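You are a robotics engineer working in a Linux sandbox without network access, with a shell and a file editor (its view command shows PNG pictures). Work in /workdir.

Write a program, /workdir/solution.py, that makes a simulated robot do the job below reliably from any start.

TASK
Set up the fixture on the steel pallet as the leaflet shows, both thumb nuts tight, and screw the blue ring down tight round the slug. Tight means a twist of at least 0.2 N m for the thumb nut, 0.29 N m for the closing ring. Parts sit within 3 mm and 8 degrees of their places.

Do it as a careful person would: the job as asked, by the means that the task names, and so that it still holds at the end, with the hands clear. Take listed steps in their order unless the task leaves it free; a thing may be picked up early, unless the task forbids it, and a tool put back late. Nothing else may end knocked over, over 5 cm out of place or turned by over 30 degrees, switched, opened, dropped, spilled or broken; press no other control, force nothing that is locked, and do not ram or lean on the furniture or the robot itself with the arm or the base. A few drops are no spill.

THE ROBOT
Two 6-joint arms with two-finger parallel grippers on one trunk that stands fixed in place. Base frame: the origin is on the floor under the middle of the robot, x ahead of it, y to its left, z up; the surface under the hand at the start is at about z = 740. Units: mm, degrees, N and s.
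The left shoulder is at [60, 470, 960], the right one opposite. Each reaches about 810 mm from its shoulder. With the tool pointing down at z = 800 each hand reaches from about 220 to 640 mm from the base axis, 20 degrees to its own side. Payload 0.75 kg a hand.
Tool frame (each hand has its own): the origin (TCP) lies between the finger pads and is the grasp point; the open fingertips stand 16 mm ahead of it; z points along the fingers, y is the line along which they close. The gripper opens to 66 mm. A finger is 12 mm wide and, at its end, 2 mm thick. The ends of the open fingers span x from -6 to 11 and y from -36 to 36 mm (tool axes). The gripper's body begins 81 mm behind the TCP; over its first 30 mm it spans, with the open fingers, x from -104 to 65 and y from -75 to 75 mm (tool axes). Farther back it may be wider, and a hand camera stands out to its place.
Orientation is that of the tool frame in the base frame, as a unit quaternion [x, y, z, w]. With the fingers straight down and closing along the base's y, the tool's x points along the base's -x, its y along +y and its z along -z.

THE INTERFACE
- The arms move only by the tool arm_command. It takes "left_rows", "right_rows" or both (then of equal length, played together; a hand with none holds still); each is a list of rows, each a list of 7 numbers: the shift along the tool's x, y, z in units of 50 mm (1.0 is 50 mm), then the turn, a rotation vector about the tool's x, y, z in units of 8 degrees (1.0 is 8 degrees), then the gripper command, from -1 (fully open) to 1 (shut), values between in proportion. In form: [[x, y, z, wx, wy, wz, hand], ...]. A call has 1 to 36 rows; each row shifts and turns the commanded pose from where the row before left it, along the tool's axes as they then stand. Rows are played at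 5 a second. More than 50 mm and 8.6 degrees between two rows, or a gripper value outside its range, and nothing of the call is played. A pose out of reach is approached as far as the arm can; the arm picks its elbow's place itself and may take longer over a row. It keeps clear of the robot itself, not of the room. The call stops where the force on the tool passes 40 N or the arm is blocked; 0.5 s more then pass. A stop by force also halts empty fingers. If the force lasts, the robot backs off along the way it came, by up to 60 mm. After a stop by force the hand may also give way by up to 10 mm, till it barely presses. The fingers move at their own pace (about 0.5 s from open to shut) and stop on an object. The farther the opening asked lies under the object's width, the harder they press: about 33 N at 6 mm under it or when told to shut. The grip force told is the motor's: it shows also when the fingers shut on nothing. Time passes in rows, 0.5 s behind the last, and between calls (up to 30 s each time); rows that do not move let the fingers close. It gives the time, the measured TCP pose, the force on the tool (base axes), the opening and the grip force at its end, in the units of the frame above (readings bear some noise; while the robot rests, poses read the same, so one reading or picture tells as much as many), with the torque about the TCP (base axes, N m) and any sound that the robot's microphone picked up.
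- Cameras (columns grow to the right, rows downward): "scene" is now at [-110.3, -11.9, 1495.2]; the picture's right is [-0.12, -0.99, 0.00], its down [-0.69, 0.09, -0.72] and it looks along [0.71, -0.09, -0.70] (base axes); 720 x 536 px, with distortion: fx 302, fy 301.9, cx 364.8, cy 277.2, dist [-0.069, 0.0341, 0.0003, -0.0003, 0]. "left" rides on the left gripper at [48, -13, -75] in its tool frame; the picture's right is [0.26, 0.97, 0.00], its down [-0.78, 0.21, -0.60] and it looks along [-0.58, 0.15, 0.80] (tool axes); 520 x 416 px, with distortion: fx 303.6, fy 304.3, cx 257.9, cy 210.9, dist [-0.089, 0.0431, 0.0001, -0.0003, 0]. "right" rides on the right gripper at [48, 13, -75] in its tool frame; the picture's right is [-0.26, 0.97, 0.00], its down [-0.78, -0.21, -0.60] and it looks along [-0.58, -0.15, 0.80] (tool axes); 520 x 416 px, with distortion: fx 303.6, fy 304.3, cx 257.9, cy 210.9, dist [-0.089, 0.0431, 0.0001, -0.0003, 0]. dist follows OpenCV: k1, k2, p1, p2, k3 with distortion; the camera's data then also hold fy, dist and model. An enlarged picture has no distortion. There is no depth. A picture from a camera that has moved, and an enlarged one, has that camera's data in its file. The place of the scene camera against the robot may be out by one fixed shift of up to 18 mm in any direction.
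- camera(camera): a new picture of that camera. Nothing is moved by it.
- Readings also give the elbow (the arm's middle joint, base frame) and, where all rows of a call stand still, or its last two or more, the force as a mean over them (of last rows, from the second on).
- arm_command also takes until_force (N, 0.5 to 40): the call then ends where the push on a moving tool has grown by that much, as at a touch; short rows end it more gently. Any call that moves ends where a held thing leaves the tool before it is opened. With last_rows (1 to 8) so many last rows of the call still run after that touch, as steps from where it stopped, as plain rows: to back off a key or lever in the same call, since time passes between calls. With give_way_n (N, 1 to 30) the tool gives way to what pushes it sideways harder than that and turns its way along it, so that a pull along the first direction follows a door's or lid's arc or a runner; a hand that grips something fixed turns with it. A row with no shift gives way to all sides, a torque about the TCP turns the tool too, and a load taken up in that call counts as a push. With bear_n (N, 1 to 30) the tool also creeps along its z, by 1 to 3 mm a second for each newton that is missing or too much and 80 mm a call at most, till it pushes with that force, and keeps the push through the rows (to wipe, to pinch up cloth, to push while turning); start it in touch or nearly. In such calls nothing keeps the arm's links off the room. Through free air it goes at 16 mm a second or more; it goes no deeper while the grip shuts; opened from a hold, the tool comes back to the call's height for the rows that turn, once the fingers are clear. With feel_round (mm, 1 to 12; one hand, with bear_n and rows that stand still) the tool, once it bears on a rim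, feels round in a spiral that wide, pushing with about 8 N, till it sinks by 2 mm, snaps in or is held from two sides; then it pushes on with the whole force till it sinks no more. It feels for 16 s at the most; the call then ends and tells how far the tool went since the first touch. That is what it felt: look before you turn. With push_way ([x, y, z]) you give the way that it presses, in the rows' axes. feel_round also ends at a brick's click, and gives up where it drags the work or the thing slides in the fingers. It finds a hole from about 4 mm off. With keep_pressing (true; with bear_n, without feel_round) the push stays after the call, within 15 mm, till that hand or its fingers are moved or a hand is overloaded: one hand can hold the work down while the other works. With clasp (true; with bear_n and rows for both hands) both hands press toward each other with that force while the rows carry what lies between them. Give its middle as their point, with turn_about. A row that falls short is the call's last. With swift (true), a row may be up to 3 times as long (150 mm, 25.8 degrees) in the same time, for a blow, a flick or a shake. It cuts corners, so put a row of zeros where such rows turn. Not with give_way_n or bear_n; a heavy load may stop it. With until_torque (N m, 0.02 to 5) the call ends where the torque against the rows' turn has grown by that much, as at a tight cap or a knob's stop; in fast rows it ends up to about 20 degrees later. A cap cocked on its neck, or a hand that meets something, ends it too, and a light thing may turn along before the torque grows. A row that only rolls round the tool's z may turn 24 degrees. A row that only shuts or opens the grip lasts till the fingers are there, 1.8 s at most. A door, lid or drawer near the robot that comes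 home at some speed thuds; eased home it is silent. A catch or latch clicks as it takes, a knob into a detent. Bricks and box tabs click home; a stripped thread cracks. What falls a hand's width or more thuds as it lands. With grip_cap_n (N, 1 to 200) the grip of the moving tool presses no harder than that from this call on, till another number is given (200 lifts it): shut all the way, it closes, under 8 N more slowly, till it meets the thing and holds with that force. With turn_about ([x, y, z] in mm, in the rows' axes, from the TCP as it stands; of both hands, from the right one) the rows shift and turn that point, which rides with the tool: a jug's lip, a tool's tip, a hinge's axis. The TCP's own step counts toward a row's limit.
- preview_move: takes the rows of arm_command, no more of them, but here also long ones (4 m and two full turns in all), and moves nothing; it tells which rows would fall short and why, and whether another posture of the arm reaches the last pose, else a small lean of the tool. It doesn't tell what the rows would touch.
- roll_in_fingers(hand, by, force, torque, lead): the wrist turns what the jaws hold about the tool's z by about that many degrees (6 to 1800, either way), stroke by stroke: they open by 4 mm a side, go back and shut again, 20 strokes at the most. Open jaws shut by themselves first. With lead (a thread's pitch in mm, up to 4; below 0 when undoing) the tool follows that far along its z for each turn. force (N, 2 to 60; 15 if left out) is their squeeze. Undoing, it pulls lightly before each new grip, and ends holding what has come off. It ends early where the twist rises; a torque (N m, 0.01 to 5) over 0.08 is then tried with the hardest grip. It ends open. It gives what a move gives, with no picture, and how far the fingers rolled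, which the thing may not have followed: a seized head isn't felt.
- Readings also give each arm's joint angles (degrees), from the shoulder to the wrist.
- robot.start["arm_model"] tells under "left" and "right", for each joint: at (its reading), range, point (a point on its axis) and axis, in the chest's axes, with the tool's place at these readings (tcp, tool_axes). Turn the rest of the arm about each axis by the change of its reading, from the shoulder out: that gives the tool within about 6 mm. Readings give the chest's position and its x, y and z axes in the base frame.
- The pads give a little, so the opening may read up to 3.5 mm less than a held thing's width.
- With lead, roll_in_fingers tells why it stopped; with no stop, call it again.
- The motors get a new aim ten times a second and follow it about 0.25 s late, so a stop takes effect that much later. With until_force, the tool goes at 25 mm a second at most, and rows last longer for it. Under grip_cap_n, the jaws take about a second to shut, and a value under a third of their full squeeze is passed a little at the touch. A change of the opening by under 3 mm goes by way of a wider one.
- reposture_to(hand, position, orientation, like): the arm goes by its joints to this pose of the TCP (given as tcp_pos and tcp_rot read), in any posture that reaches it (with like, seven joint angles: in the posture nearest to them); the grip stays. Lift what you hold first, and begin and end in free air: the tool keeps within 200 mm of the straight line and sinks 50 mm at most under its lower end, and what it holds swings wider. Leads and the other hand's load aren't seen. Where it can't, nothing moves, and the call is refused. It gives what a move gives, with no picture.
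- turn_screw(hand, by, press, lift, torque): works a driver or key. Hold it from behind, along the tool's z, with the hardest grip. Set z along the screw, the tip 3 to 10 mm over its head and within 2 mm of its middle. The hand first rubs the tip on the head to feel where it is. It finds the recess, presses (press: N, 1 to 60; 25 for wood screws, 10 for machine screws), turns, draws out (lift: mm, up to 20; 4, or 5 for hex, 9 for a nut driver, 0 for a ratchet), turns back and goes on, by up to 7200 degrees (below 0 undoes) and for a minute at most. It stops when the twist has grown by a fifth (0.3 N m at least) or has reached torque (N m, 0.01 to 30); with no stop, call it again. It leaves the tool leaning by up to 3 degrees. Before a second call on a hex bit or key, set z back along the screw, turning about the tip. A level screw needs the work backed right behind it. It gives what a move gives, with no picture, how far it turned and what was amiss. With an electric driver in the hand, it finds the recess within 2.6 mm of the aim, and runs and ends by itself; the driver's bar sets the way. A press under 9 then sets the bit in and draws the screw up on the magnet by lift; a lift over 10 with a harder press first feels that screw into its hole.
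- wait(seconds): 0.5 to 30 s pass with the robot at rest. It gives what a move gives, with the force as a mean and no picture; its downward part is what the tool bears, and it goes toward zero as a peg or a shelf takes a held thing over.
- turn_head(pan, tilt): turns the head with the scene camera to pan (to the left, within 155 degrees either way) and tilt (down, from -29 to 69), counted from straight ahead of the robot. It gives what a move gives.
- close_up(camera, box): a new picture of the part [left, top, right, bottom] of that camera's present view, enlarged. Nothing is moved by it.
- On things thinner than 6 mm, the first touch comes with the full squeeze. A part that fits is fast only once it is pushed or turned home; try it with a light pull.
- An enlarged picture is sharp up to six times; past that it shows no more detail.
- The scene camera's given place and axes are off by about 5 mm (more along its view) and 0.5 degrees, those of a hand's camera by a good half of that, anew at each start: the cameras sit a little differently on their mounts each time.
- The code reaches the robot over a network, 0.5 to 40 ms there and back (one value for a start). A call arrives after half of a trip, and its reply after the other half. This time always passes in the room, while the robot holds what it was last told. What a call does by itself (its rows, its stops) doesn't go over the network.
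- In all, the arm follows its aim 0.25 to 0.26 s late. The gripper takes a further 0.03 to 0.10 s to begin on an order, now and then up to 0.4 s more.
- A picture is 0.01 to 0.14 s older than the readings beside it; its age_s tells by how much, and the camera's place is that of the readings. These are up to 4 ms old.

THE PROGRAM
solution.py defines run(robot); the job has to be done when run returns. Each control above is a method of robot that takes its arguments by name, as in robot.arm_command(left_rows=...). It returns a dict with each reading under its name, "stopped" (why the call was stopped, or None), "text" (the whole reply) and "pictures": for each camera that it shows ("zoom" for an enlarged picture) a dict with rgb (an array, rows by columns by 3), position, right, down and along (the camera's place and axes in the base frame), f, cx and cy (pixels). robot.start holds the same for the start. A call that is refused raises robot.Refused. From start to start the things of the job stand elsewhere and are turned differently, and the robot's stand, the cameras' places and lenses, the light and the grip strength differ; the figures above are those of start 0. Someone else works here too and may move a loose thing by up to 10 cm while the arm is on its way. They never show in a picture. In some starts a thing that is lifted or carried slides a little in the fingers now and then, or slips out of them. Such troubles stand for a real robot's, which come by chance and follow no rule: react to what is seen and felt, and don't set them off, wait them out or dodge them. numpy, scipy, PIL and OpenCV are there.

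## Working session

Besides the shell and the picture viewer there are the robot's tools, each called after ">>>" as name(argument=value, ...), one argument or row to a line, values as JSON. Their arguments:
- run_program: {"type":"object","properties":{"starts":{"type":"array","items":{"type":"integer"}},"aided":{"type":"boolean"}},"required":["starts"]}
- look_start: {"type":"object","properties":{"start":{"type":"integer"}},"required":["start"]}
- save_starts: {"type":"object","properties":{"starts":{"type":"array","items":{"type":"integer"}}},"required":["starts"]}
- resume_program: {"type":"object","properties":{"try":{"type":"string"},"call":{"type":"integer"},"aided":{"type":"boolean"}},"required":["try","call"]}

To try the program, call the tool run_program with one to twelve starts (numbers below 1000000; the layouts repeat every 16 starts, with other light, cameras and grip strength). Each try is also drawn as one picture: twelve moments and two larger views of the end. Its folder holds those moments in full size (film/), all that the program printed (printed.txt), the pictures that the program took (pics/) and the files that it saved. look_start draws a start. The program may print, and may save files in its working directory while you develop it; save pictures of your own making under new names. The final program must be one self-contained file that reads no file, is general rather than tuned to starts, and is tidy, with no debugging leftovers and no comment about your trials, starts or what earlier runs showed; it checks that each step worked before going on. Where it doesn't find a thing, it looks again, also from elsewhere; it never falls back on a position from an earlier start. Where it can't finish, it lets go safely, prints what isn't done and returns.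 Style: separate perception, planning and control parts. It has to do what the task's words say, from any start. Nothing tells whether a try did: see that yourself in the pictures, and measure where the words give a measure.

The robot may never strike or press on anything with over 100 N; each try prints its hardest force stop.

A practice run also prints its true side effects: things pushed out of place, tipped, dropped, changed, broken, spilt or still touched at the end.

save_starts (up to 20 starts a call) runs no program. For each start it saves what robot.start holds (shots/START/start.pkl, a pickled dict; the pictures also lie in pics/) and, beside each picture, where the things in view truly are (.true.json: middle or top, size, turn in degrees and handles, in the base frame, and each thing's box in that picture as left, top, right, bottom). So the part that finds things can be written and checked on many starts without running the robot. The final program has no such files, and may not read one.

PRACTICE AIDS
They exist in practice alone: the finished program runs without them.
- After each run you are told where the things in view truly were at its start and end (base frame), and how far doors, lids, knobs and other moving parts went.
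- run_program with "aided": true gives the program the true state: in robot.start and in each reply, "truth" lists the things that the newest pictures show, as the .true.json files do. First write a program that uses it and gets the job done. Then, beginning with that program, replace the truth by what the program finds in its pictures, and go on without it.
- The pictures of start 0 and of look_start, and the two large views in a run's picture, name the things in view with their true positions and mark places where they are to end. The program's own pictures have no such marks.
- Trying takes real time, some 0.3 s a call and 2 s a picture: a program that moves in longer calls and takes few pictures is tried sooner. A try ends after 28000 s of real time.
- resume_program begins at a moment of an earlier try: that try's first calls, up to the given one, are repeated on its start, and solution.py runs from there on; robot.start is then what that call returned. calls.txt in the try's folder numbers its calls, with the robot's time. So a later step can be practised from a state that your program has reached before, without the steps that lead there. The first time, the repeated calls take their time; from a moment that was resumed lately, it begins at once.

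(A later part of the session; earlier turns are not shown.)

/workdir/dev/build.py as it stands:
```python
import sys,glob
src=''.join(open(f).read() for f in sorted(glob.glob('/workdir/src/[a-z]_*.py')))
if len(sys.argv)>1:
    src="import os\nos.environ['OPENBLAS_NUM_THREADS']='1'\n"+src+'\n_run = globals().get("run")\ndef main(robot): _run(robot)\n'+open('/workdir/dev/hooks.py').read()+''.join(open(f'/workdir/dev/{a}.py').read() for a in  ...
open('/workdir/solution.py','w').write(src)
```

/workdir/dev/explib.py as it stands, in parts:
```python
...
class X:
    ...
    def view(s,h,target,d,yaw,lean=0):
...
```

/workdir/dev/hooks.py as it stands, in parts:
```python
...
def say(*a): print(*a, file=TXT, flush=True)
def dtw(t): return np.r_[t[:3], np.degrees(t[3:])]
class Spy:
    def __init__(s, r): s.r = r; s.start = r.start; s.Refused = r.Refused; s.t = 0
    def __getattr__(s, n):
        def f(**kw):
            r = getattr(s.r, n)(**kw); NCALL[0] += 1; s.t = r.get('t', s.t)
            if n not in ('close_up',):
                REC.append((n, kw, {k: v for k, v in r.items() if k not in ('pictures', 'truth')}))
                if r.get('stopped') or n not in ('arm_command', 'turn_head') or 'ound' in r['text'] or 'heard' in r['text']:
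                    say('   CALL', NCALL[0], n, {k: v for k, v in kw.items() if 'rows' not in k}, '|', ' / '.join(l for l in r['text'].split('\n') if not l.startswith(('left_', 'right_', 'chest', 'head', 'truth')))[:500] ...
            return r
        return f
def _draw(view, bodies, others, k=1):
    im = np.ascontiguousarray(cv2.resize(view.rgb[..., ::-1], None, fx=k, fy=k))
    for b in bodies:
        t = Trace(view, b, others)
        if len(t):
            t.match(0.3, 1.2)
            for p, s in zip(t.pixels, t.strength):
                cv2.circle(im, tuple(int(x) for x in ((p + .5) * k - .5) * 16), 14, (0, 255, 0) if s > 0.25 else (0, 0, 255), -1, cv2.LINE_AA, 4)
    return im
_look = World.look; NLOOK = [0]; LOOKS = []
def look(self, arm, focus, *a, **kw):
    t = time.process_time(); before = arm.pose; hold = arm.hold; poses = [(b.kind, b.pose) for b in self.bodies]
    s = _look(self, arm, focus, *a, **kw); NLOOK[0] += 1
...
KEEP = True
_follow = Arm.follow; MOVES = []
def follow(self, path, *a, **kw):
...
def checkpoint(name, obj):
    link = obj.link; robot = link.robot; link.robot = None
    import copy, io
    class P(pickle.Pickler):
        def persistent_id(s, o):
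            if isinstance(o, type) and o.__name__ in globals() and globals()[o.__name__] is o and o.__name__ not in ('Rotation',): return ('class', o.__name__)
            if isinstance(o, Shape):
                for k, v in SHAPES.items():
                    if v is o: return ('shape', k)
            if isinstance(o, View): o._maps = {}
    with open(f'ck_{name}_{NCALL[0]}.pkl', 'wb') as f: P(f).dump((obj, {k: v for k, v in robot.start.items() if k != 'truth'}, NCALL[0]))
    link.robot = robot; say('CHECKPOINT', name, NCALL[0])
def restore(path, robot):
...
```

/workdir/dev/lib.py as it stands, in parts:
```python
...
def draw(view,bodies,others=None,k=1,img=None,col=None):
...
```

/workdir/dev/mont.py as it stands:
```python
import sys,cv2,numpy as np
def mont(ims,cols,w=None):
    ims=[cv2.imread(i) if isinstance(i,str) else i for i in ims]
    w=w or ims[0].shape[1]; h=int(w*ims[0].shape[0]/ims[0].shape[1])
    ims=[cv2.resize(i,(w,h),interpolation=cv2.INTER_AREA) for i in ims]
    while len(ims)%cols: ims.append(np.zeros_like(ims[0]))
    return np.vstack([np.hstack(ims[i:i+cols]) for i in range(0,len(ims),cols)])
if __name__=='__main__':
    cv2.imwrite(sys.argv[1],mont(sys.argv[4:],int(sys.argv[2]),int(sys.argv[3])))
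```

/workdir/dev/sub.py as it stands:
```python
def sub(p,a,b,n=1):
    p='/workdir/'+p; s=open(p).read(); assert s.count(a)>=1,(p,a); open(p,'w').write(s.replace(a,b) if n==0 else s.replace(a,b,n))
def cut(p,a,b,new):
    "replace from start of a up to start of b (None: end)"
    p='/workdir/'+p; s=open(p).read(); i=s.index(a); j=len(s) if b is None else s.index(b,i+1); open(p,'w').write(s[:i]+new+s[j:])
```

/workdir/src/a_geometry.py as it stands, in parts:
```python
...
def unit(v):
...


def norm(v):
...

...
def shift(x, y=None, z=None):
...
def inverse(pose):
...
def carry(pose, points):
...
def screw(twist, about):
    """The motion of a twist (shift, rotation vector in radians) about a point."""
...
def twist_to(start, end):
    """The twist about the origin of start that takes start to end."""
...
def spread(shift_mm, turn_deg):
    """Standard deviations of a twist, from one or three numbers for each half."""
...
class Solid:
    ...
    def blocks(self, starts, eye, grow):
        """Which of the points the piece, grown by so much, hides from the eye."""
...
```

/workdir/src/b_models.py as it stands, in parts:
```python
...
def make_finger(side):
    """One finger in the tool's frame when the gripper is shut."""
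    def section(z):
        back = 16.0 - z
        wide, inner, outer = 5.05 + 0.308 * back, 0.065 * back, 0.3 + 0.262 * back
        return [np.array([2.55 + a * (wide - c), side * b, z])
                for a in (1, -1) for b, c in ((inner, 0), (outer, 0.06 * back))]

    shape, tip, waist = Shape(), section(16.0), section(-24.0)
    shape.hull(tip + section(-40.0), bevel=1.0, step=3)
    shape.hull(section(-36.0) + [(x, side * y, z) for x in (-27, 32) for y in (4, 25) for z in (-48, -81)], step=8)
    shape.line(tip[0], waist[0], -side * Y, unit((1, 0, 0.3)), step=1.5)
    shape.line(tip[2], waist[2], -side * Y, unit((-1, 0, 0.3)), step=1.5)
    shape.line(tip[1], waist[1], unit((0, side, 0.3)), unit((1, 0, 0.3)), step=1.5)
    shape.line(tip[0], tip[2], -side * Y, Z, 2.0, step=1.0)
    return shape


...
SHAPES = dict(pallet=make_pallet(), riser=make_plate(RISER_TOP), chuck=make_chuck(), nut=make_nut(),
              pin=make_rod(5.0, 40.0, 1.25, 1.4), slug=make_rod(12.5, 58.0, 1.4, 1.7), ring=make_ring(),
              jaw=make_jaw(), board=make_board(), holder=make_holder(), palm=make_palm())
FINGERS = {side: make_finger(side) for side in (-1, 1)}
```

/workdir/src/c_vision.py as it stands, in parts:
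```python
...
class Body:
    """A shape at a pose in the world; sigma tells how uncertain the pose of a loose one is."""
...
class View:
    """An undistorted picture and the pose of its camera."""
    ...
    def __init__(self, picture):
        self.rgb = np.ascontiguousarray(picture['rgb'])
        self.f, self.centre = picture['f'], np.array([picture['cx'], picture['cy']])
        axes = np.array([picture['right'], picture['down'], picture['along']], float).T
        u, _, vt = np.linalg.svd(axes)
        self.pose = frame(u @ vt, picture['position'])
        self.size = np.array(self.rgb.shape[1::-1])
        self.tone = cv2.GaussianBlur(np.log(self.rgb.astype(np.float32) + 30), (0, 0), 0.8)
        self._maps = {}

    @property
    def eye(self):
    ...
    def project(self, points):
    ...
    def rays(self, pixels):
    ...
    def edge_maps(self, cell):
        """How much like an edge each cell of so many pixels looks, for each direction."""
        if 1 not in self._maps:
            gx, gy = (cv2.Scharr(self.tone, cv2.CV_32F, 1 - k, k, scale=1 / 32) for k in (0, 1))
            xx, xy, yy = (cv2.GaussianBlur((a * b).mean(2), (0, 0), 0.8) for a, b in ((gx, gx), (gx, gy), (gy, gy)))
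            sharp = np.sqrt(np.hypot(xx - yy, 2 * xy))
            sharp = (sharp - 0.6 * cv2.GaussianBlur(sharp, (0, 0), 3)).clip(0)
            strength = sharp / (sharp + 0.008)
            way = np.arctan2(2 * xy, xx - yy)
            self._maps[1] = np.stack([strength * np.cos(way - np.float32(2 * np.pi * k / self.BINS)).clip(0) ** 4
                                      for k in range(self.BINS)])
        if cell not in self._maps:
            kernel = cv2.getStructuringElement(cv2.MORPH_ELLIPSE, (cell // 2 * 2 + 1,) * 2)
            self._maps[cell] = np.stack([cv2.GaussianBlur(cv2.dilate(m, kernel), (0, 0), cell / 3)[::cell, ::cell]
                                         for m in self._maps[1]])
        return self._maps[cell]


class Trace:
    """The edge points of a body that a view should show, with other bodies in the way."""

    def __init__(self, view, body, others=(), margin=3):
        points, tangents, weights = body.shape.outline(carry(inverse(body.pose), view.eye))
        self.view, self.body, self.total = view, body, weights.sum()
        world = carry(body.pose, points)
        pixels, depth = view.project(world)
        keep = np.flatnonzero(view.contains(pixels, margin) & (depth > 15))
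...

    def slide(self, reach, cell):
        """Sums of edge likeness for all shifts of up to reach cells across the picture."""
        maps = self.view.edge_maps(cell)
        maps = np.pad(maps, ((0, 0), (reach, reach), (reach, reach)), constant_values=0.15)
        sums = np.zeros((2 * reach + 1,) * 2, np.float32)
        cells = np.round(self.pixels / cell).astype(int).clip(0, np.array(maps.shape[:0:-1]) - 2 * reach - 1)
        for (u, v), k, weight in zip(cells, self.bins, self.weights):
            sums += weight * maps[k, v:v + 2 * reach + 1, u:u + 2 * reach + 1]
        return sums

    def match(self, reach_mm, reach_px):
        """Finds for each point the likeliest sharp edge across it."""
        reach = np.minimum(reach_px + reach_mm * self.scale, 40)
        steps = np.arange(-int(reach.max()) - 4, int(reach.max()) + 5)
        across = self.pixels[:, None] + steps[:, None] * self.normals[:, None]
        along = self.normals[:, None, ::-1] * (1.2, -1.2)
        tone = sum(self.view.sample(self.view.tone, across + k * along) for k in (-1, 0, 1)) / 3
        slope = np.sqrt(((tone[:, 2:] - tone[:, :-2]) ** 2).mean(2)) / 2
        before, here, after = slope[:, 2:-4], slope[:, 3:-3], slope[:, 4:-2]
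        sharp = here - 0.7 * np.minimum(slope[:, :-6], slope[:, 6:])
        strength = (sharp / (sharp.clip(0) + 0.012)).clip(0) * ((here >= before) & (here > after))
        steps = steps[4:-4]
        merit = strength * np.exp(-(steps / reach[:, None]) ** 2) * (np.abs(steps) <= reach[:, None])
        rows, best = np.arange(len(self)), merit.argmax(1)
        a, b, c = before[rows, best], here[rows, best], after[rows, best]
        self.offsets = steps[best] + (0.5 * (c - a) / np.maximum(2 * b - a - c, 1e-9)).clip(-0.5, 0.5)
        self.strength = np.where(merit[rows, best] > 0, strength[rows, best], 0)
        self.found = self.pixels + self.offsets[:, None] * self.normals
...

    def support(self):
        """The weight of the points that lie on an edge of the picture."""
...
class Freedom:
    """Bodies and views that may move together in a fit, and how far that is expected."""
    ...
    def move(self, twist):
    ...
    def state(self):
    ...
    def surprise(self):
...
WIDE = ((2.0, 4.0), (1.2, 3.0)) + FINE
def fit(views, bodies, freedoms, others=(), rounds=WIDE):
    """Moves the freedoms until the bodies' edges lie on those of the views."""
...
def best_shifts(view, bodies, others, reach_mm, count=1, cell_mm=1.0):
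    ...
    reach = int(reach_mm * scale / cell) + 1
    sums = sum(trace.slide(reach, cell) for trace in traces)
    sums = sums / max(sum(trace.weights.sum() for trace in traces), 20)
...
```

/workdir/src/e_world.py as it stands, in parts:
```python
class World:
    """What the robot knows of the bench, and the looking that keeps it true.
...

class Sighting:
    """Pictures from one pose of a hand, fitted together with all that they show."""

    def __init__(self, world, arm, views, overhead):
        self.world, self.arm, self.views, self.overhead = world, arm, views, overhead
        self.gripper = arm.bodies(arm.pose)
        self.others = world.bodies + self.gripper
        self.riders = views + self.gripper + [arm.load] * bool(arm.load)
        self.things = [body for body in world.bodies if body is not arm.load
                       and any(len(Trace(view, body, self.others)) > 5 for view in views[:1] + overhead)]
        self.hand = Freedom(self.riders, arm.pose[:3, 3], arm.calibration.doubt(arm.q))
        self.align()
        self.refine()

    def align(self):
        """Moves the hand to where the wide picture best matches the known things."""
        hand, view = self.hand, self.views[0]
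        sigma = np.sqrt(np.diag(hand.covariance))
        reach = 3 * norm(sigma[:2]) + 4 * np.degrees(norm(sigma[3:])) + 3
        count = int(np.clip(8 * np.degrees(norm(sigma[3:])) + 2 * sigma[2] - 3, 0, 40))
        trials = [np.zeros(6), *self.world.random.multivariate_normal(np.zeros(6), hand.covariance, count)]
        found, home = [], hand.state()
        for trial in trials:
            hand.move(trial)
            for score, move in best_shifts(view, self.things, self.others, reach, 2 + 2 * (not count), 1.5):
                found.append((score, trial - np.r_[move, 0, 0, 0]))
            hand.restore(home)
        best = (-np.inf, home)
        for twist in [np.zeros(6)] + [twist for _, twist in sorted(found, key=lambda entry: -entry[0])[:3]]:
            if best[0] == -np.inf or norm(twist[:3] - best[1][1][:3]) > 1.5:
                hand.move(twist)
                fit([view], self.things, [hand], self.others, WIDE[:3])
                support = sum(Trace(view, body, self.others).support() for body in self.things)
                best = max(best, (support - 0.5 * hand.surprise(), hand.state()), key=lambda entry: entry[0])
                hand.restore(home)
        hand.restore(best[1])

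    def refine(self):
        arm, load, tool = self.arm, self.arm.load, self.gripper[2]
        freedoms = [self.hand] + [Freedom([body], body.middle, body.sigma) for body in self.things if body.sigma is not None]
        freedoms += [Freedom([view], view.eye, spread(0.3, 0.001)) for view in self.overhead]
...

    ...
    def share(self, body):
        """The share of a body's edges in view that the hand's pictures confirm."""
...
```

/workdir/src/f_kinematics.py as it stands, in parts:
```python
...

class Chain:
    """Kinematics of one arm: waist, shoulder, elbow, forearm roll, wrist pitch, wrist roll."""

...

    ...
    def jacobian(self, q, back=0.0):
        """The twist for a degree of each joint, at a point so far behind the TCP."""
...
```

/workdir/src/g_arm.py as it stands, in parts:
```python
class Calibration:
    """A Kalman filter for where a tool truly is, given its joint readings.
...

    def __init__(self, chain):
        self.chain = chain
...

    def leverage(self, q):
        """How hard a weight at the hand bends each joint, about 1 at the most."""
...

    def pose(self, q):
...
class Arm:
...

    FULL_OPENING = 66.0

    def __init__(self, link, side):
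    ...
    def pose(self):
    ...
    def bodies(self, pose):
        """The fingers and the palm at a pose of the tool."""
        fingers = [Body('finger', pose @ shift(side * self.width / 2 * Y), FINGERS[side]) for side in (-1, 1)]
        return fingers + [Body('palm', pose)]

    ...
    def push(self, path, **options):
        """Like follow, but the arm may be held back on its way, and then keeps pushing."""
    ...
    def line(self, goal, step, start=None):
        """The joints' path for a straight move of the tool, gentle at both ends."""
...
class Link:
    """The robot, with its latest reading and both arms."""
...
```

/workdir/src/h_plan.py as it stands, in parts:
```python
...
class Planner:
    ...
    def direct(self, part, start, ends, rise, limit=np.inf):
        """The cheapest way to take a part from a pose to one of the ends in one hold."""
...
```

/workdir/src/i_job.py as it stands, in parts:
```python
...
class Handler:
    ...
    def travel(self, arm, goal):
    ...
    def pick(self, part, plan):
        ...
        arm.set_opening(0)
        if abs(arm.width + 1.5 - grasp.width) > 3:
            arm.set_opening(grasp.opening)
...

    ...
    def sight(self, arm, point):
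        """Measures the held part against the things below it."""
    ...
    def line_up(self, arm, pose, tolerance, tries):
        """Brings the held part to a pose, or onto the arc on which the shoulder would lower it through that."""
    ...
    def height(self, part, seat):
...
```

```bash
cd /workdir; cat runs/012_start3/log.txt
```

```text
missing [] [('pallet', array([395.,  52., 793.])), ('board', array([404.,  52., 749.])), ('holder', array([306., 252., 768.])), ('riser', array([405., 324., 764.])), ('chuck', array([550., 126., 776.])), ('ring', array([289.,   5., 773.])), ('slug', array([290., 111., 787.])), ('jaw', array([ 394., -158.,  777.])), ('jaw', array([394., -83., 777.])), ('nut', array([ 530., -201.,  766.])), ('nut', array([ 447., -104.,  766.])), ('pin', array([303., 192., 778.])), ('pin', array([438., -63., 778.]))]
CHECKPOINT s 18
PLAN pin left cost 0.04 lean 0 seat 0 [302.64 191.61 778.  ] [394.74  13.59 764.  ]
   look1 c21 t37 left d [-3.53  2.95 -2.13  0.18  0.17  0.01] sd [0.25 0.33 0.51 0.21] pallet0.72 board0.45 holder0.15 riser0.45 chuck0.78 pin0.54 1.6s
   look2 c24 t41 left d [-1.64  2.32  2.29 -0.02  0.22 -0.11] sd [0.12 0.14 0.25 0.12] pallet0.76 board0.72 holder0.74 riser0.90 chuck0.82 pin0.80 0.6s
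   look3 c32 t51 left d [-3.28  4.15  5.46 -0.05  0.07 -0.21] sd [0.29 0.34 0.25 0.28] pallet0.85 ring0.79 pin0.85 hold [-0.05 -0.15 -0.14  0.6  -0.13  0.1 ] 0.8s
   look4 c36 t54 left d [ 0.11  0.14  0.27 -0.03 -0.01 -0.05] sd [0.24 0.28 0.24 0.25] pallet0.82 ring0.80 pin0.88 hold [ 0.05 -0.06  0.21  0.16  0.23  0.02] 0.6s
   enter pin miss 1.1 from 1.7 to -15.7 [-0.12  0.27] [7.5, -9.7, -0.8]
   sink pin 0.2 [ 0.1  -0.31] [3.5, -3.4, 2.8]
   look5 c48 t67 left d [-0.08  0.06  0.16 -0.28  0.09 -0.09] sd [0.15 0.2  0.23 0.09] pallet0.79 board0.81 ring0.82 jaw0.69 jaw0.56 nut0.80 pin0.72 0.7s
   seated [-0.42 -0.24  1.19  0.65  1.02  0.08]
CHECKPOINT pin 48
PLAN pin right cost 1.13 lean -20 seat 0 [437.84 -62.53 777.99] [394.96  89.59 764.  ]
   look6 c52 t77 right d [-3.59  6.53  3.99  0.53  1.03  0.45] sd [0.51 0.72 0.66 0.32] pallet0.30 board0.35 chuck0.48 jaw0.48 nut0.46 pin0.47 1.3s
   look7 c55 t80 right d [ 0.05 -0.96  0.09  0.31  0.12  0.09] sd [0.39 0.53 0.43 0.24] pallet0.20 board0.25 chuck0.36 jaw0.45 nut0.40 pin0.50 0.6s
   look8 c61 t87 right d [-2.8   2.73  0.41  0.51  0.47  0.68] sd [0.22 0.27 0.36 0.23] pallet0.51 holder0.24 chuck0.26 pin0.91 hold [-1.74  0.33  0.58 -0.01  2.4  -0.04] 0.7s
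   look9 c65 t90 right d [ 0.83 -0.16  0.55  0.14  0.01 -0.09] sd [0.2  0.26 0.33 0.23] pallet0.47 holder0.28 chuck0.20 pin0.80 hold [-0.   -0.01  0.01  0.1   0.26 -0.11] 0.4s
   enter pin miss 0.9 from 2.8 to -7.0 [-0.2   0.53] [4.4, 9.5, -2.6]
   sink pin 1.6 [-0.01  0.89] [-3.5, -4.2, 5.0]
   sink pin -0.8 [0.99 1.98] [-4.7, -7.6, 7.8]
   look10 c78 t105 right d [ 0.54  0.11  0.98  0.14 -0.1  -0.04] sd [0.19 0.26 0.35 0.17] pallet0.42 board0.19 holder0.24 chuck0.21 pin0.29 pin0.72 0.6s
   seated [ 0.72  1.38 -1.25 -1.66 -0.4   0.04]
CHECKPOINT pin 78
PLAN riser left cost 0.79 lean 0 seat 0 [404.88 324.39 764.54] [394.85  51.59 780.  ]
   look11 c82 t115 left d [-0.42 -4.63 -0.61 -0.02  0.26 -0.35] sd [0.73 0.4  1.01 0.38] board0.95 holder0.76 riser0.91 0.4s
   look12 c85 t118 left d [ 0.2  -0.09  0.09  0.01  0.01  0.01] sd [0.79 0.37 0.88 0.33] board0.90 riser0.91 0.2s
   look13 c91 t129 left d [ 1.98  1.73  0.78 -0.14  0.14  0.31] sd [0.17 0.16 0.23 0.06] pallet0.96 board0.91 chuck0.82 ring0.98 jaw0.57 jaw0.55 nut0.69 nut0.93 riser0.89 hold [-0.18  0.18  0.2  -0.28 -0.33 -0.1 ] 1.4s
   look14 c95 t132 left d [ 0.05  0.09 -0.02  0.01  0.01 -0.01] sd [0.15 0.14 0.19 0.05] pallet0.94 board0.91 chuck0.89 ring0.89 jaw0.58 nut0.68 riser0.92 hold [ 0.02  0.   -0.02  0.01  0.02  0.03] 0.8s
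   enter riser miss 1.9 from 0.5 to -8.2 [ 0.67 -1.26] [-2.0, 0.7, 0.1]
   sink riser 0.6 [ 0.69 -0.82] [-1.3, 1.4, 0.2]
   look15 c111 t151 left d [-0.12  0.06 -0.08  0.01  0.04 -0.01] sd [0.11 0.13 0.16 0.05] pallet0.85 board0.91 riser0.83 chuck0.89 ring0.87 jaw0.58 jaw0.65 nut0.69 nut0.65 pin0.59 pin0.31 1.1s
   seated [ 0.48 -0.61 -0.    0.23  0.05  0.05]
CHECKPOINT riser 111
PLAN chuck left cost 0.27 lean -10 seat 0 [550.09 126.28 775.75] [394.85  51.59 794.  ]
   look16 c114 t156 left d [-0.15  0.7  -0.99  0.02 -0.05  0.01] sd [0.8  1.03 0.31 0.14] chuck0.84 0.2s
   look17 c117 t159 left d [ 0.19 -0.06  0.26 -0.03 -0.08 -0.  ] sd [0.74 0.88 0.3  0.12] chuck0.87 0.2s
   look18 c125 t168 left d [-0.38  0.25  0.24  0.03  0.02  0.01] sd [0.17 0.15 0.23 0.1 ] pallet0.97 board0.97 riser0.88 nut0.66 chuck0.85 hold [ 1.36  0.2  -0.72 -0.18  0.02 -0.03] 1.0s
   look19 c129 t170 left d [ 0.15  0.07 -0.05 -0.01 -0.01  0.01] sd [0.14 0.13 0.19 0.09] pallet0.96 board0.96 riser0.90 nut0.70 chuck0.85 hold [ 0.   -0.    0.01  0.02 -0.01  0.  ] 0.6s
   enter chuck miss 0.6 from 3.7 to -11.5 [-0.82 -0.83] [0.0, -1.3, -0.1]
   sink chuck -0.1 [ 0.01 -0.82] [-1.1, 1.1, 6.6]
   look20 c138 t181 left d [-0.07 -0.16  0.02 -0.03 -0.01 -0.04] sd [0.13 0.12 0.17 0.06] pallet0.88 board0.97 riser0.95 chuck0.82 nut0.74 nut0.75 pin0.86 0.8s
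   seated [ 0.22 -1.    0.08  0.12  0.11  0.13]
CHECKPOINT chuck 138
```

```bash
cd /workdir; cat > dev/looks.py <<'E'
import sys,cv2,glob,numpy as np
d=glob.glob(f'/workdir/runs/{sys.argv[1]}*')[0]
ims=[cv2.imread(f'{d}/look{int(n):03d}.jpg') for n in sys.argv[2:]]
w=max(i.shape[1] for i in ims)
cv2.imwrite('/workdir/v/a.png',np.vstack([np.pad(i,((0,0),(0,w-i.shape[1]),(0,0))) for i in ims]))
E
python3 dev/looks.py 012 7 9 4
```

```text
(no output)
```

View /workdir/v/a.png

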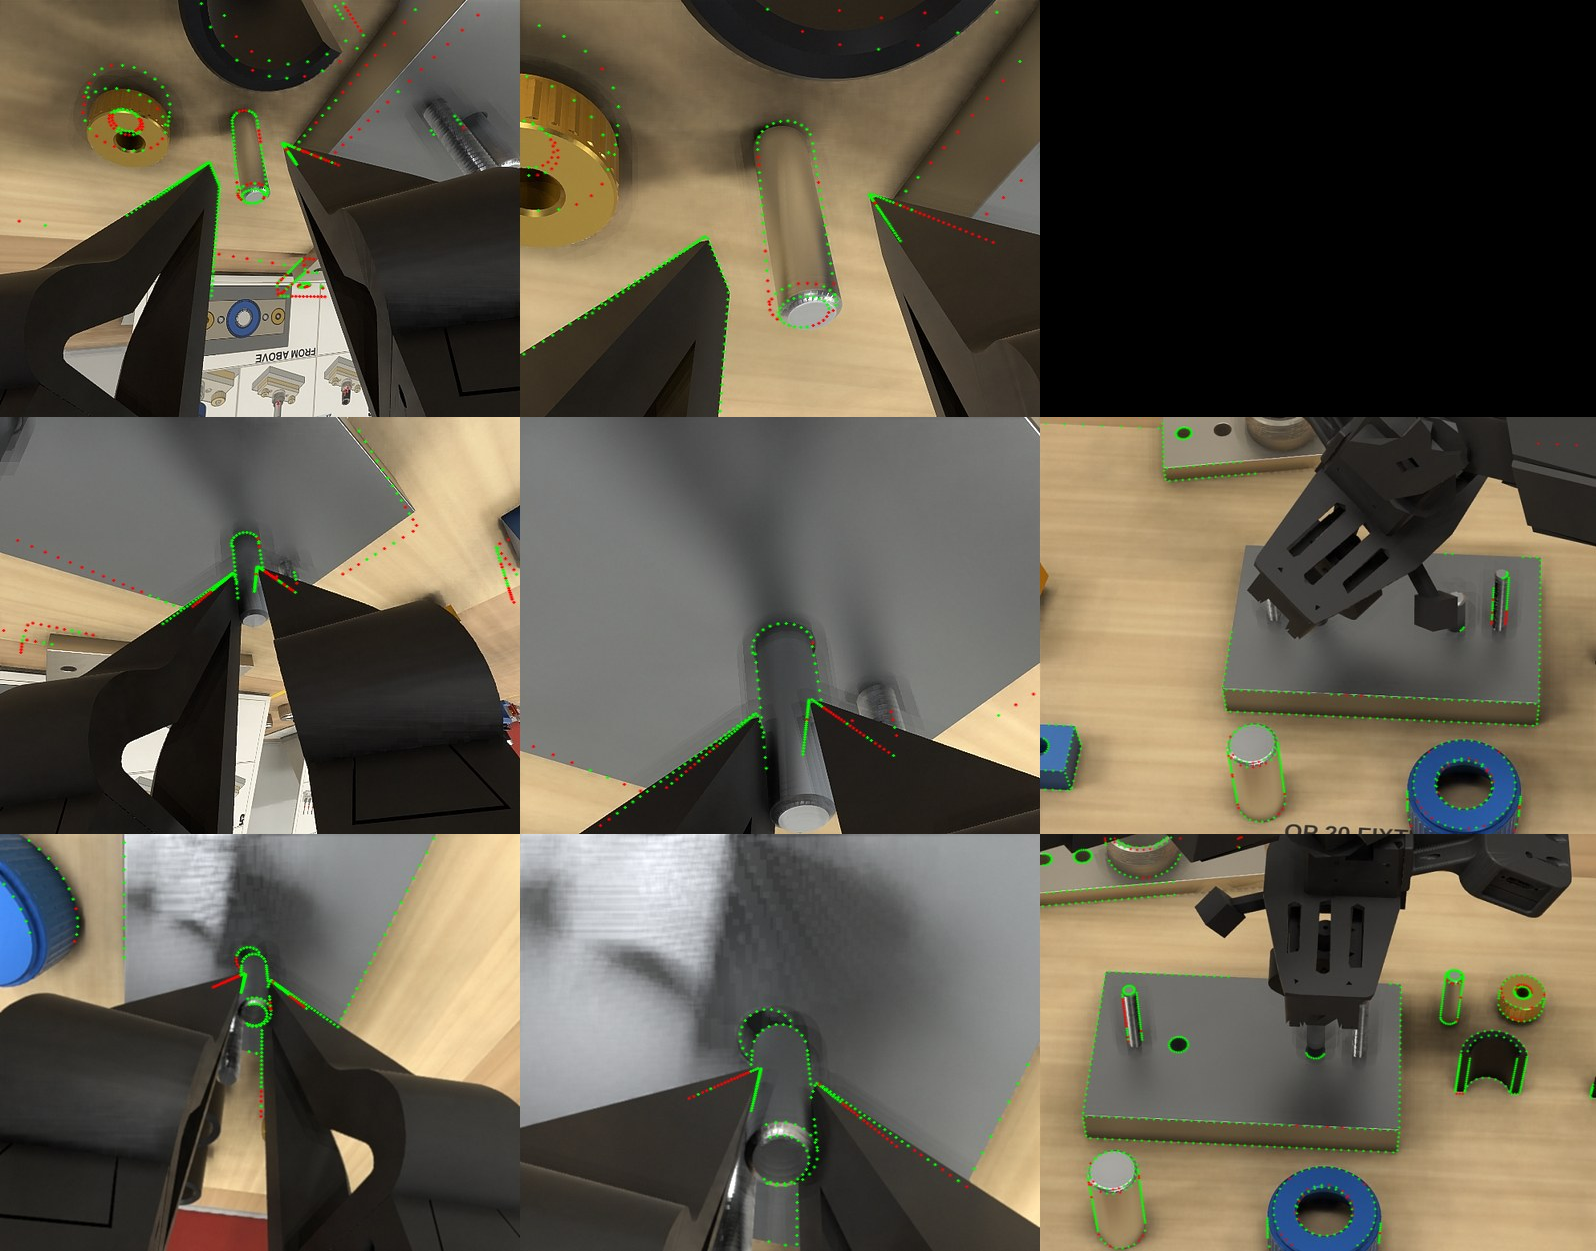

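```bash
cd /workdir/dev; python3 - <<'E'
from sub import *
cut('src/c_vision.py','    def slide(self, reach, cell):','    def match(','')
sub('src/c_vision.py','''        return self._maps[cell]
''','''        return self._maps[cell]

    def slide(self, pixels, bins, weights, reach, cell):
        """Sums of the edge likeness of some points, for all shifts of up to reach cells across the picture."""
        if self._padded[0] != (reach, cell):
            maps = np.pad(self.edge_maps(cell), ((0, 0), (reach, reach), (reach, reach)), constant_values=0.15)
            self._padded = (reach, cell), np.lib.stride_tricks.sliding_window_view(maps, (2 * reach + 1,) * 2, (1, 2))
        windows = self._padded[1]
        u, v = np.round(pixels / cell).astype(int).clip(0, np.array(windows.shape[2:0:-1]) - 1).T
        return np.tensordot(weights.astype(np.float32), windows[bins, v, u], 1)
''')
sub('src/c_vision.py',"        self._maps = {}\n","        self._maps, self._padded = {}, (None, None)\n")
sub('src/c_vision.py',"sum(trace.slide(reach, cell) for trace in traces)","sum(view.slide(trace.pixels, trace.bins, trace.weights, reach, cell) for trace in traces)")
open('/workdir/src/c_vision.py','a').write('''

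def best_twists(view, traces, freedom, trials, random, cell=4):
    """Twists of a freedom, which holds the view, that lay the traces well on the picture's edges."""
    points = np.vstack([carry(trace.body.pose, trace.local) for trace in traces])
    bins, weights = (np.concatenate([getattr(trace, name) for trace in traces]) for name in ('bins', 'weights'))
    step = len(points) // 400 + 1
    points, bins, weights = points[::step], bins[::step], weights[::step] * step

    def pixels(twist):
        return view.project(carry(inverse(screw(twist, freedom.about)), points))[0]

    drift = np.stack([(pixels(1e-3 * way) - pixels(0 * way)).mean(0) / 1e-3 for way in np.eye(6)], 1)
    doubt = drift @ freedom.covariance @ drift.T
    gain = freedom.covariance @ drift.T @ np.linalg.inv(doubt)
    reach = int(min(3.5 * np.sqrt(doubt.diagonal().max()) / cell + 3, 24))
    found = []
    for trial in [np.zeros(6), *random.multivariate_normal(np.zeros(6), freedom.covariance, trials)]:
        trial = trial - gain @ drift @ trial
        sums = view.slide(pixels(trial), bins, weights, reach, cell)
        row, column = np.unravel_index(sums.argmax(), sums.shape)
        found.append((sums.max(), trial + gain @ (cell * np.array([column - reach, row - reach]))))
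    chosen = []
    for _, twist in sorted(found, key=lambda entry: -entry[0]):
        if len(chosen) < 2 + trials // 50 and all(np.abs(pixels(twist) - pixels(other)).mean() > 2 for other in chosen):
            chosen.append(twist)
    return chosen
''')
cut('src/e_world.py','class Sighting:','    def refine(self):','''class Sighting:
    """Pictures from one pose of a hand, fitted together with all that they show."""

    def __init__(self, world, arm, views, overhead):
        self.world, self.arm, self.views, self.overhead = world, arm, views, overhead
        self.gripper = arm.bodies(arm.pose)
        self.others = world.bodies + self.gripper
        self.riders = views + self.gripper + [arm.load] * bool(arm.load)
        self.things = [body for body in world.bodies if body is not arm.load
                       and any(len(Trace(view, body, self.others)) > 5 for view in views[:1] + overhead)]
        self.align()
        self.refine()

    def traces(self):
        return [trace for trace in (Trace(self.views[0], body, self.others) for body in self.things) if len(trace)]

    def quality(self):
        """The share of all edges in the wide picture that it confirms."""
        traces = self.traces()
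        return sum(trace.support() for trace in traces) / max(sum(trace.weights.sum() for trace in traces), 20)

    def search(self, calibration, trials):
        """The best match of the wide picture that a calibration allows: its merit, the hand's freedom and state."""
        hand = Freedom(self.riders, self.arm.pose[:3, 3], calibration.doubt(self.arm.q))
        home, traces = hand.state(), self.traces()
        best = (-np.inf, hand, home)
        for twist in [np.zeros(6)] + (best_twists(self.views[0], traces, hand, trials, self.world.random) if traces else []):
            if best[0] == -np.inf or norm((twist - best[2][1]) / spread(1.5, 0.5)) > 1:
                hand.move(twist)
                fit(self.views[:1], self.things, [hand], self.others, WIDE[:4])
                merit = sum(trace.support() for trace in self.traces()) - 0.5 * hand.surprise()
                best = max(best, (merit, hand, hand.state()), key=lambda entry: entry[0])
                hand.restore(home)
        return best

    def align(self):
        """Moves the hand to where the wide picture best matches; if the match is poor, doubts the calibration."""
        arm = self.arm
        sigma = np.sqrt(np.diag(arm.calibration.doubt(arm.q))) / spread(4.0, 1.0)
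        merit, self.hand, state = self.search(arm.calibration, int(np.clip(40 * (sigma ** 2).sum(), 10, 250)))
        home = self.hand.state()
        self.hand.restore(state)
        if self.quality() < 0.6:
            self.hand.restore(home)
            doubted = arm.calibration.doubted()
            wide_merit, wide_hand, wide_state = self.search(doubted, 250)
            if wide_merit > 1.15 * merit + 8:
                arm.calibration, self.hand, state = doubted, wide_hand, wide_state
            self.hand.restore(state)

''')
sub('src/f_kinematics.py',"class Chain:","class Chain:")
cut('src/g_arm.py','    def __init__(self, chain):','    def leverage','''    SIGMA = np.r_[[0.5, 0.6, 0.8, 1.5, 2.0, 2.0], [0.3, 0.3, 0.5, 0.8, 0.8, 0.3], [10, 10, 4], spread(1.0, 0.5)]

    def __init__(self, chain):
        self.chain = chain
        self.state, self.covariance = np.zeros(21), np.diag(self.SIGMA ** 2)

    def doubted(self):
        """A copy that is nearly as unsure as at first."""
        other = Calibration(self.chain)
        other.state, other.covariance = self.state, self.covariance + 0.6 * other.covariance
        return other

''')
# hooks: snapshots for replay
cut('dev/hooks.py','_look = World.look','_follow = Arm','''class _P(pickle.Pickler):
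    light = False
    def persistent_id(s, o):
        if isinstance(o, type) and globals().get(o.__name__) is o and o.__name__ not in ('Rotation',): return ('class', o.__name__)
        if isinstance(o, Shape):
            for k, v in SHAPES.items():
                if v is o: return ('shape', k)
        if isinstance(o, View): o._maps = {}; o._padded = (None, None)
        if s.light and isinstance(o, Link): return ('link', json.dumps({k: v for k, v in o.reading.items() if 'width' in k}))
def dumps(o, light):
    import io
    f = io.BytesIO(); p = _P(f); p.light = light; p.dump(o); return f.getvalue()
import json
_look = World.look; NLOOK = [0]; LOOKS = []
def look(self, arm, focus, *a, **kw):
    t = time.process_time(); before = arm.pose; hold = arm.hold; snap = dumps((self.bodies, arm, self.scene_pose), True)
    s = _look(self, arm, focus, *a, **kw); NLOOK[0] += 1; t = time.process_time() - t
    say(f'   look{NLOOK[0]} c{NCALL[0]} t{self.link.robot.t:.0f}', arm.side[0], 'd', dtw(twist_to(before, arm.pose)).round(1), f'q{s.quality():.2f}',
        ' '.join(f'{b.kind}{s.share(b):.2f}' for b in s.things + [arm.load] * bool(arm.load) if norm(b.middle - focus) < 45 or b is arm.load),
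        *(('hold', dtw(twist_to(hold, arm.hold)).round(1)) if arm.load else ()), f'{t:.1f}s')
    ims = [_draw(v, s.things + s.gripper[:2] + [arm.load] * bool(arm.load), s.others) for v in s.views + s.overhead]
    cv2.imwrite(f'look{NLOOK[0]:03d}.jpg', np.hstack([cv2.resize(i, (int(i.shape[1] * 417 / i.shape[0]), 417), interpolation=cv2.INTER_AREA) for i in ims]), [cv2.IMWRITE_JPEG_QUALITY, 88])
    pickle.dump(dict(call=NCALL[0], snap=snap, focus=focus, n=len(s.views), pose=arm.pose, kw={k: (self.bodies.index(v) if isinstance(v, Body) else v) for k, v in kw.items()},
                     views=[(cv2.imencode('.jpg', v.rgb, [cv2.IMWRITE_JPEG_QUALITY, 97])[1], v.f, v.centre) for v in s.views + s.overhead]), open(f'look{NLOOK[0]:03d}.pkl', 'wb'))
    return s
World.look = look
''')
cut('dev/hooks.py','    import copy, io','    link.robot = robot; say(',"""    open(f'ck_{name}_{NCALL[0]}.pkl', 'wb').write(dumps((obj, {k: v for k, v in robot.start.items() if k != 'truth'}, NCALL[0]), False))
""")
open('/workdir/dev/lib.py','a').write('''
def dtw(t): return np.r_[t[:3], np.degrees(t[3:])]
def say(*a): print(*a)
class _Obj: pass
class _U(pickle.Unpickler):
    def persistent_load(s,p):
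        if p[0]=='link': o=_Obj(); o.reading=json.loads(p[1]); return o
        return globals()[p[1]] if p[0]=='class' else SHAPES[p[1]]
def loadck(path): return _U(open(glob.glob('/workdir/runs/'+path)[0],'rb')).load()[0]
def mkview(v,pose):
    R=pose[:3,:3].T; return View(dict(rgb=cv2.imdecode(v[0],1),f=v[1],cx=v[2][0],cy=v[2][1],right=R[0],down=R[1],along=R[2],position=pose[:3,3]))
def loadlook(run,n):
    import io
    d=pickle.load(open(glob.glob(f'/workdir/runs/{run}*/look{n:03d}.pkl')[0],'rb'))
    w=World(None); w.bodies,arm,w.scene_pose=_U(io.BytesIO(d['snap'])).load()
    w.pallet,w.board=w.bodies[:2]
    views=[mkview(v,arm.pose@arm.mount) for v in d['views'][:d['n']]]; over=[mkview(v,w.scene_pose) for v in d['views'][d['n']:]]
    return w,arm,views,over,d
def show(s,path='/workdir/v/a.png'):
    ims=[draw(v,s.things+s.gripper[:2]+[s.arm.load]*bool(s.arm.load),s.others) for v in s.views+s.overhead]
    im=np.hstack([cv2.resize(i,(int(i.shape[1]*417/i.shape[0]),417),interpolation=cv2.INTER_AREA) for i in ims])
    if path: cv2.imwrite(path,im)
    return im
''')
E
cd ..; cat > dev/t17.py <<'E'
from lib import *
D=pickle.load(open('/workdir/runs/012_start3/log.pkl','rb'))['looks']
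st=pickle.load(open('/workdir/shots/3/start.pkl','rb'))
class R: start=st
ims=[]
for n in (1,6,7,9):
    d=D[n-1]; k=Link(R); arm=[a for a in k.arms if a.side==d['side']][0]; w=World(k)
    arm.q=d['q']; arm.mount=d['mount']; k.reading=dict(k.reading,**{arm.side+'_gripper_width':d['width']})
    w.bodies=[Body(kind,p) for kind,p in D[5 if n>5 else 0]['bodies0']]
    before=arm.pose
    views=[mkview(v,arm.pose@arm.mount) for v in d['views'][:2]]
    t=time.time(); s=Sighting(w,arm,views,[]); print(n,dtw(twist_to(before,arm.pose)),s.quality(),time.time()-t); ims.append(show(s,None))
cv2.imwrite('/workdir/v/a.png',np.vstack(ims[1:]))
E
python3 dev/t17.py
```

```text
1 [-5.68  5.39  0.95 -0.1   0.68 -0.34] 0.7983055861603735 1.1881630420684814
6 [-7.56  1.82  6.6   5.03  1.   -4.35] 0.8034117712795621 1.2215697765350342
7 [-6.96  1.12  6.18  4.95  0.93 -4.52] 0.777837779742763 2.2487564086914062
9 [-8.41  3.79  8.31  4.43  2.41 -3.71] 0.7352000827796605 0.622244119644165
```

View /workdir/v/a.png

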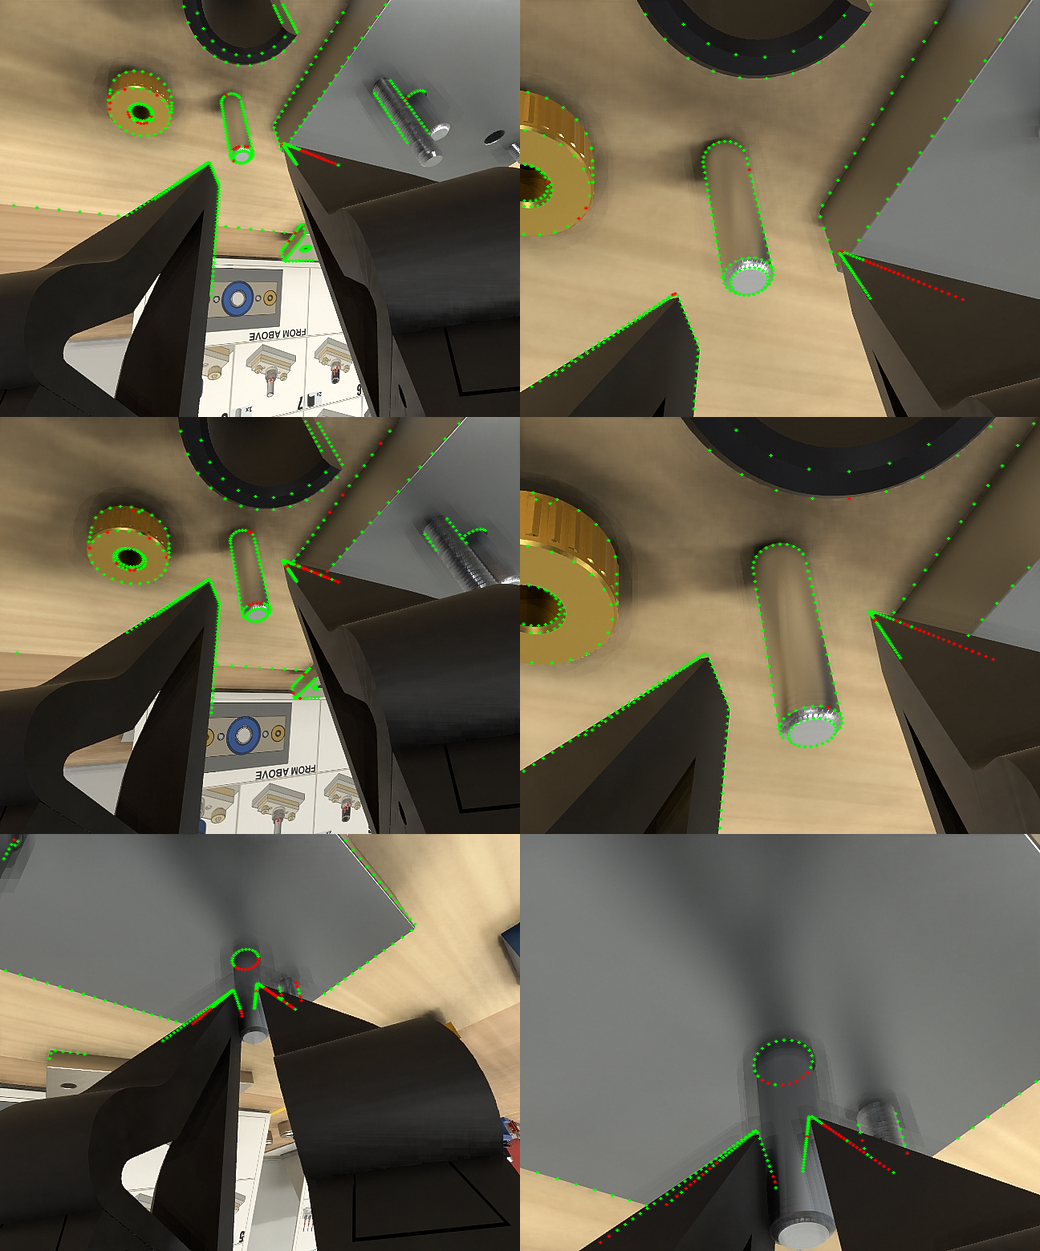

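```bash
cd /workdir; cat > dev/t18.py <<'E'
from lib import *
D=pickle.load(open('/workdir/runs/012_start3/log.pkl','rb'))['looks']
ims=[]
for n in (4,9,7,2,17,12):
    d=D[n-1]; v=mkview(d['views'][0],d['mount']); w=d['width']+(1.6 if d['load'] else 0)
    im=np.ascontiguousarray((255*(v.rgb[...,::-1]/255.)**.55).astype(np.uint8))
    px=np.stack(np.meshgrid(np.arange(520),np.arange(416)),-1).reshape(-1,2); pts=v.eye+unit(v.rays(px))*200
    for side in (-1,1):
        b=Body('finger',shift(side*w/2*Y),FINGERS[side])
        for sol,c in zip(b.shape.solids,((0,255,0),(0,0,255),(255,0,0))):
            m=sol.blocks(carry(inverse(b.pose),pts),carry(inverse(b.pose),v.eye),0).reshape(416,520).astype(np.uint8)
            cv2.drawContours(im,cv2.findContours(m,cv2.RETR_LIST,cv2.CHAIN_APPROX_NONE)[0],-1,c,1)
    print(n,d['width'],d['mount'][:3,3]); ims.append(im)
cv2.imwrite('/workdir/v/a.png',np.vstack([np.hstack(ims[:3]),np.hstack(ims[3:])]))
E
python3 dev/t18.py
```

```text
4 8.5 [ 45.01 -10.43 -75.15]
9 8.4 [ 47.64  14.78 -75.45]
7 25.9 [ 47.64  14.78 -75.45]
2 25.6 [ 45.01 -10.43 -75.15]
17 61.4 [ 45.01 -10.43 -75.15]
12 66.1 [ 45.01 -10.43 -75.15]
```

View /workdir/v/a.png

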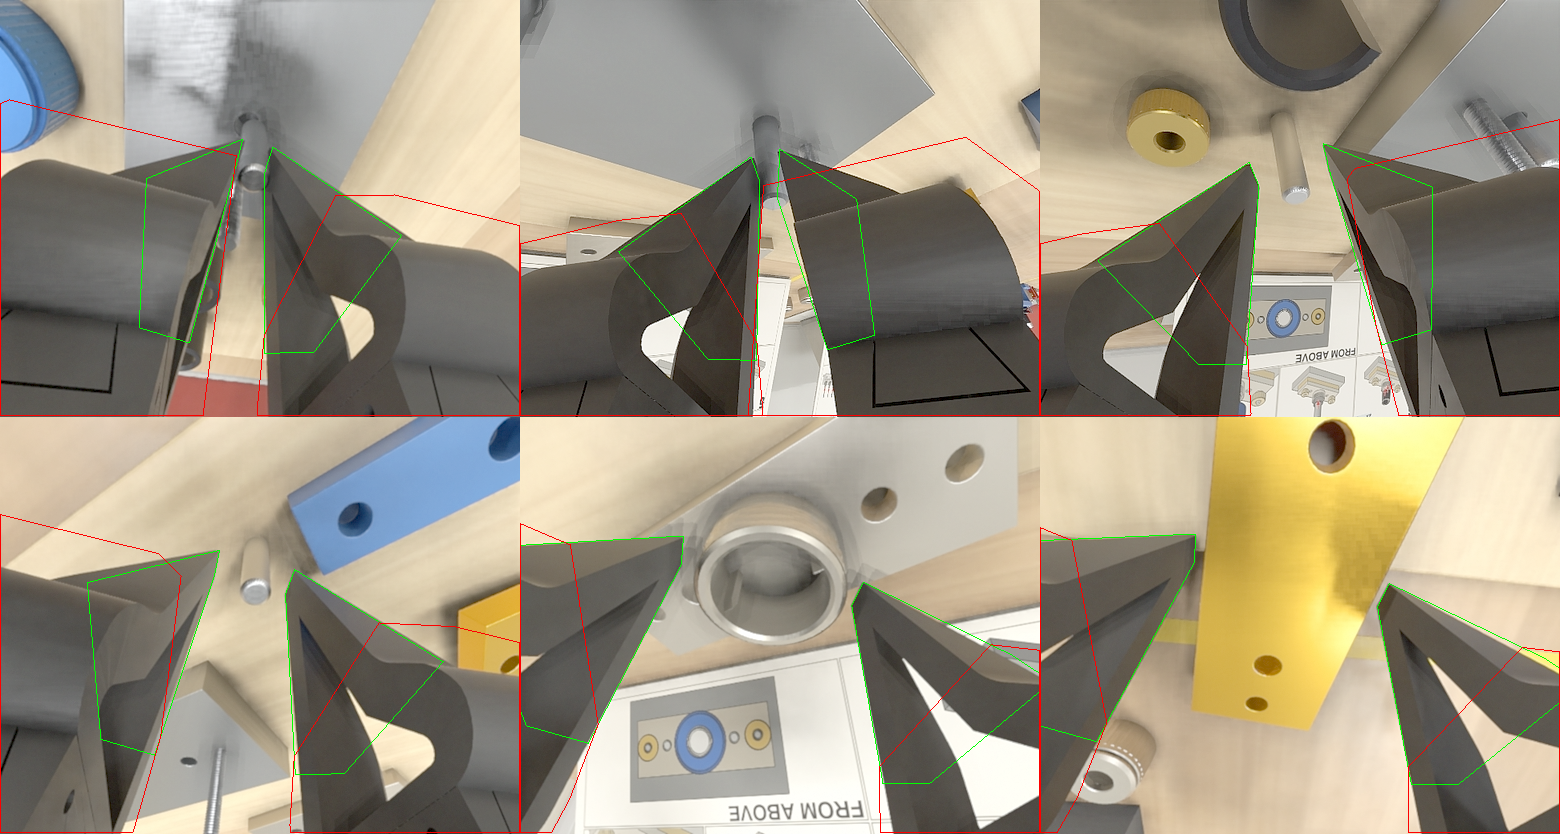

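```bash
cd /workdir/dev; python3 - <<'E'
from sub import *
sub('src/b_models.py',"[(x, side * y, z) for x in (-27, 32) for y in (4, 25) for z in (-48, -81)]","[(x, side * y, z) for x in (-22, 27) for y in (7.5, 30) for z in (-50, -81)]")
sub('src/g_arm.py',"[0.5, 0.6, 0.8, 1.5, 2.0, 2.0]","[0.7, 0.7, 1.0, 2.6, 2.6, 2.8]")
sub('src/g_arm.py',"""        fingers = [Body('finger', pose @ shift(side * self.width / 2 * Y), FINGERS[side]) for side in (-1, 1)]""",
"""        width = self.width + self.PAD_GIVE * bool(self.load)
        fingers = [Body('finger', pose @ shift(side * width / 2 * Y), FINGERS[side]) for side in (-1, 1)]""")
sub('src/g_arm.py',"    FULL_OPENING = 66.0\n","    FULL_OPENING, PAD_GIVE = 66.0, 1.5\n")
sub('src/i_job.py',"arm.width + 1.5 - grasp.width","arm.width + arm.PAD_GIVE - grasp.width")
E
cd ..; cat > dev/e8.py <<'E'

def tr(job, name):
    return [(t['centre'], t.get('turn_deg', t.get('yaw_deg'))) for t in job.link.reading.get('truth', {}).get('things', []) if name in t['name']] if isinstance(job.link.reading.get('truth'), dict) else [ {k: v for k, v in t.items() if k not in ('box', 'size')} for t in job.link.reading.get('truth', []) if name in t['name']]
def main(robot):
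    job = restore('/workdir/runs/012_start3/ck_chuck_138.pkl', robot); w = job.world; h = job.handler
    seats = job.groups[3]
    parts = [b for b in w.bodies if b.loose and b.kind == 'nut']
    plan, part = min(((h.planner.direct(p, p.pose, [s.pose for s in seats], seats[0].hover), p) for p in parts), key=lambda e: e[0].cost)
    say('PLAN', plan.arm.side, plan.cost, plan.grasp.lean, plan.seat, part.middle)
    h.pick(part, plan); arm = plan.arm; seat = seats[plan.seat]; end = plan.end
    h.travel(arm, shift(seat.hover * Z) @ end @ inverse(arm.hold)); h.sight(arm, part.pose[:3, 3])
    arc = arm.chain.jacobian(arm.q)[:3, 1]
    above = shift(seat.entry * Z + 3 * arc / arc[2]) @ end
    arm.move(shift(1.5 * Z) @ above @ inverse(arm.hold), 7); h.sight(arm, part.pose[:3, 3])
    say('miss', h.line_up(arm, above, spread((0.45, 0.45, 1.3), (1.0, 1.0, 1.5)), 8))
    dip = arm.dip(h.height(part, seat) - seat.entry + 1.5)
    arm.push([(arm.q + dip) / 2, dip, dip] + arm.line(shift((seat.entry - 11) * Z) @ end @ inverse(arm.hold), 2.5, arm.calibration.pose(dip)))
    say('height', h.height(part, seat), twist_to(end, part.pose)[:2], job.link.reading[arm.side + '_contact_force'])
    h.sight(arm, part.middle); say('height', h.height(part, seat), twist_to(end, part.pose)[:2])
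    arm.push(arm.line(shift(-3 * Z) @ end @ inverse(arm.hold), 2.5))
    say('height', h.height(part, seat), twist_to(end, part.pose)[:2], job.link.reading[arm.side + '_contact_force'])
    h.sight(arm, part.middle); say('height', h.height(part, seat), twist_to(end, part.pose)[:2])
    r = robot.camera(camera='scene'); say([t for t in r['truth'] if 'thumb' in str(t)] if isinstance(r['truth'], list) else r['truth'])
    job.x = (arm, part, seat, end); checkpoint('nut', job)
E
python3 dev/build.py e8
```

```text
(no output)
```

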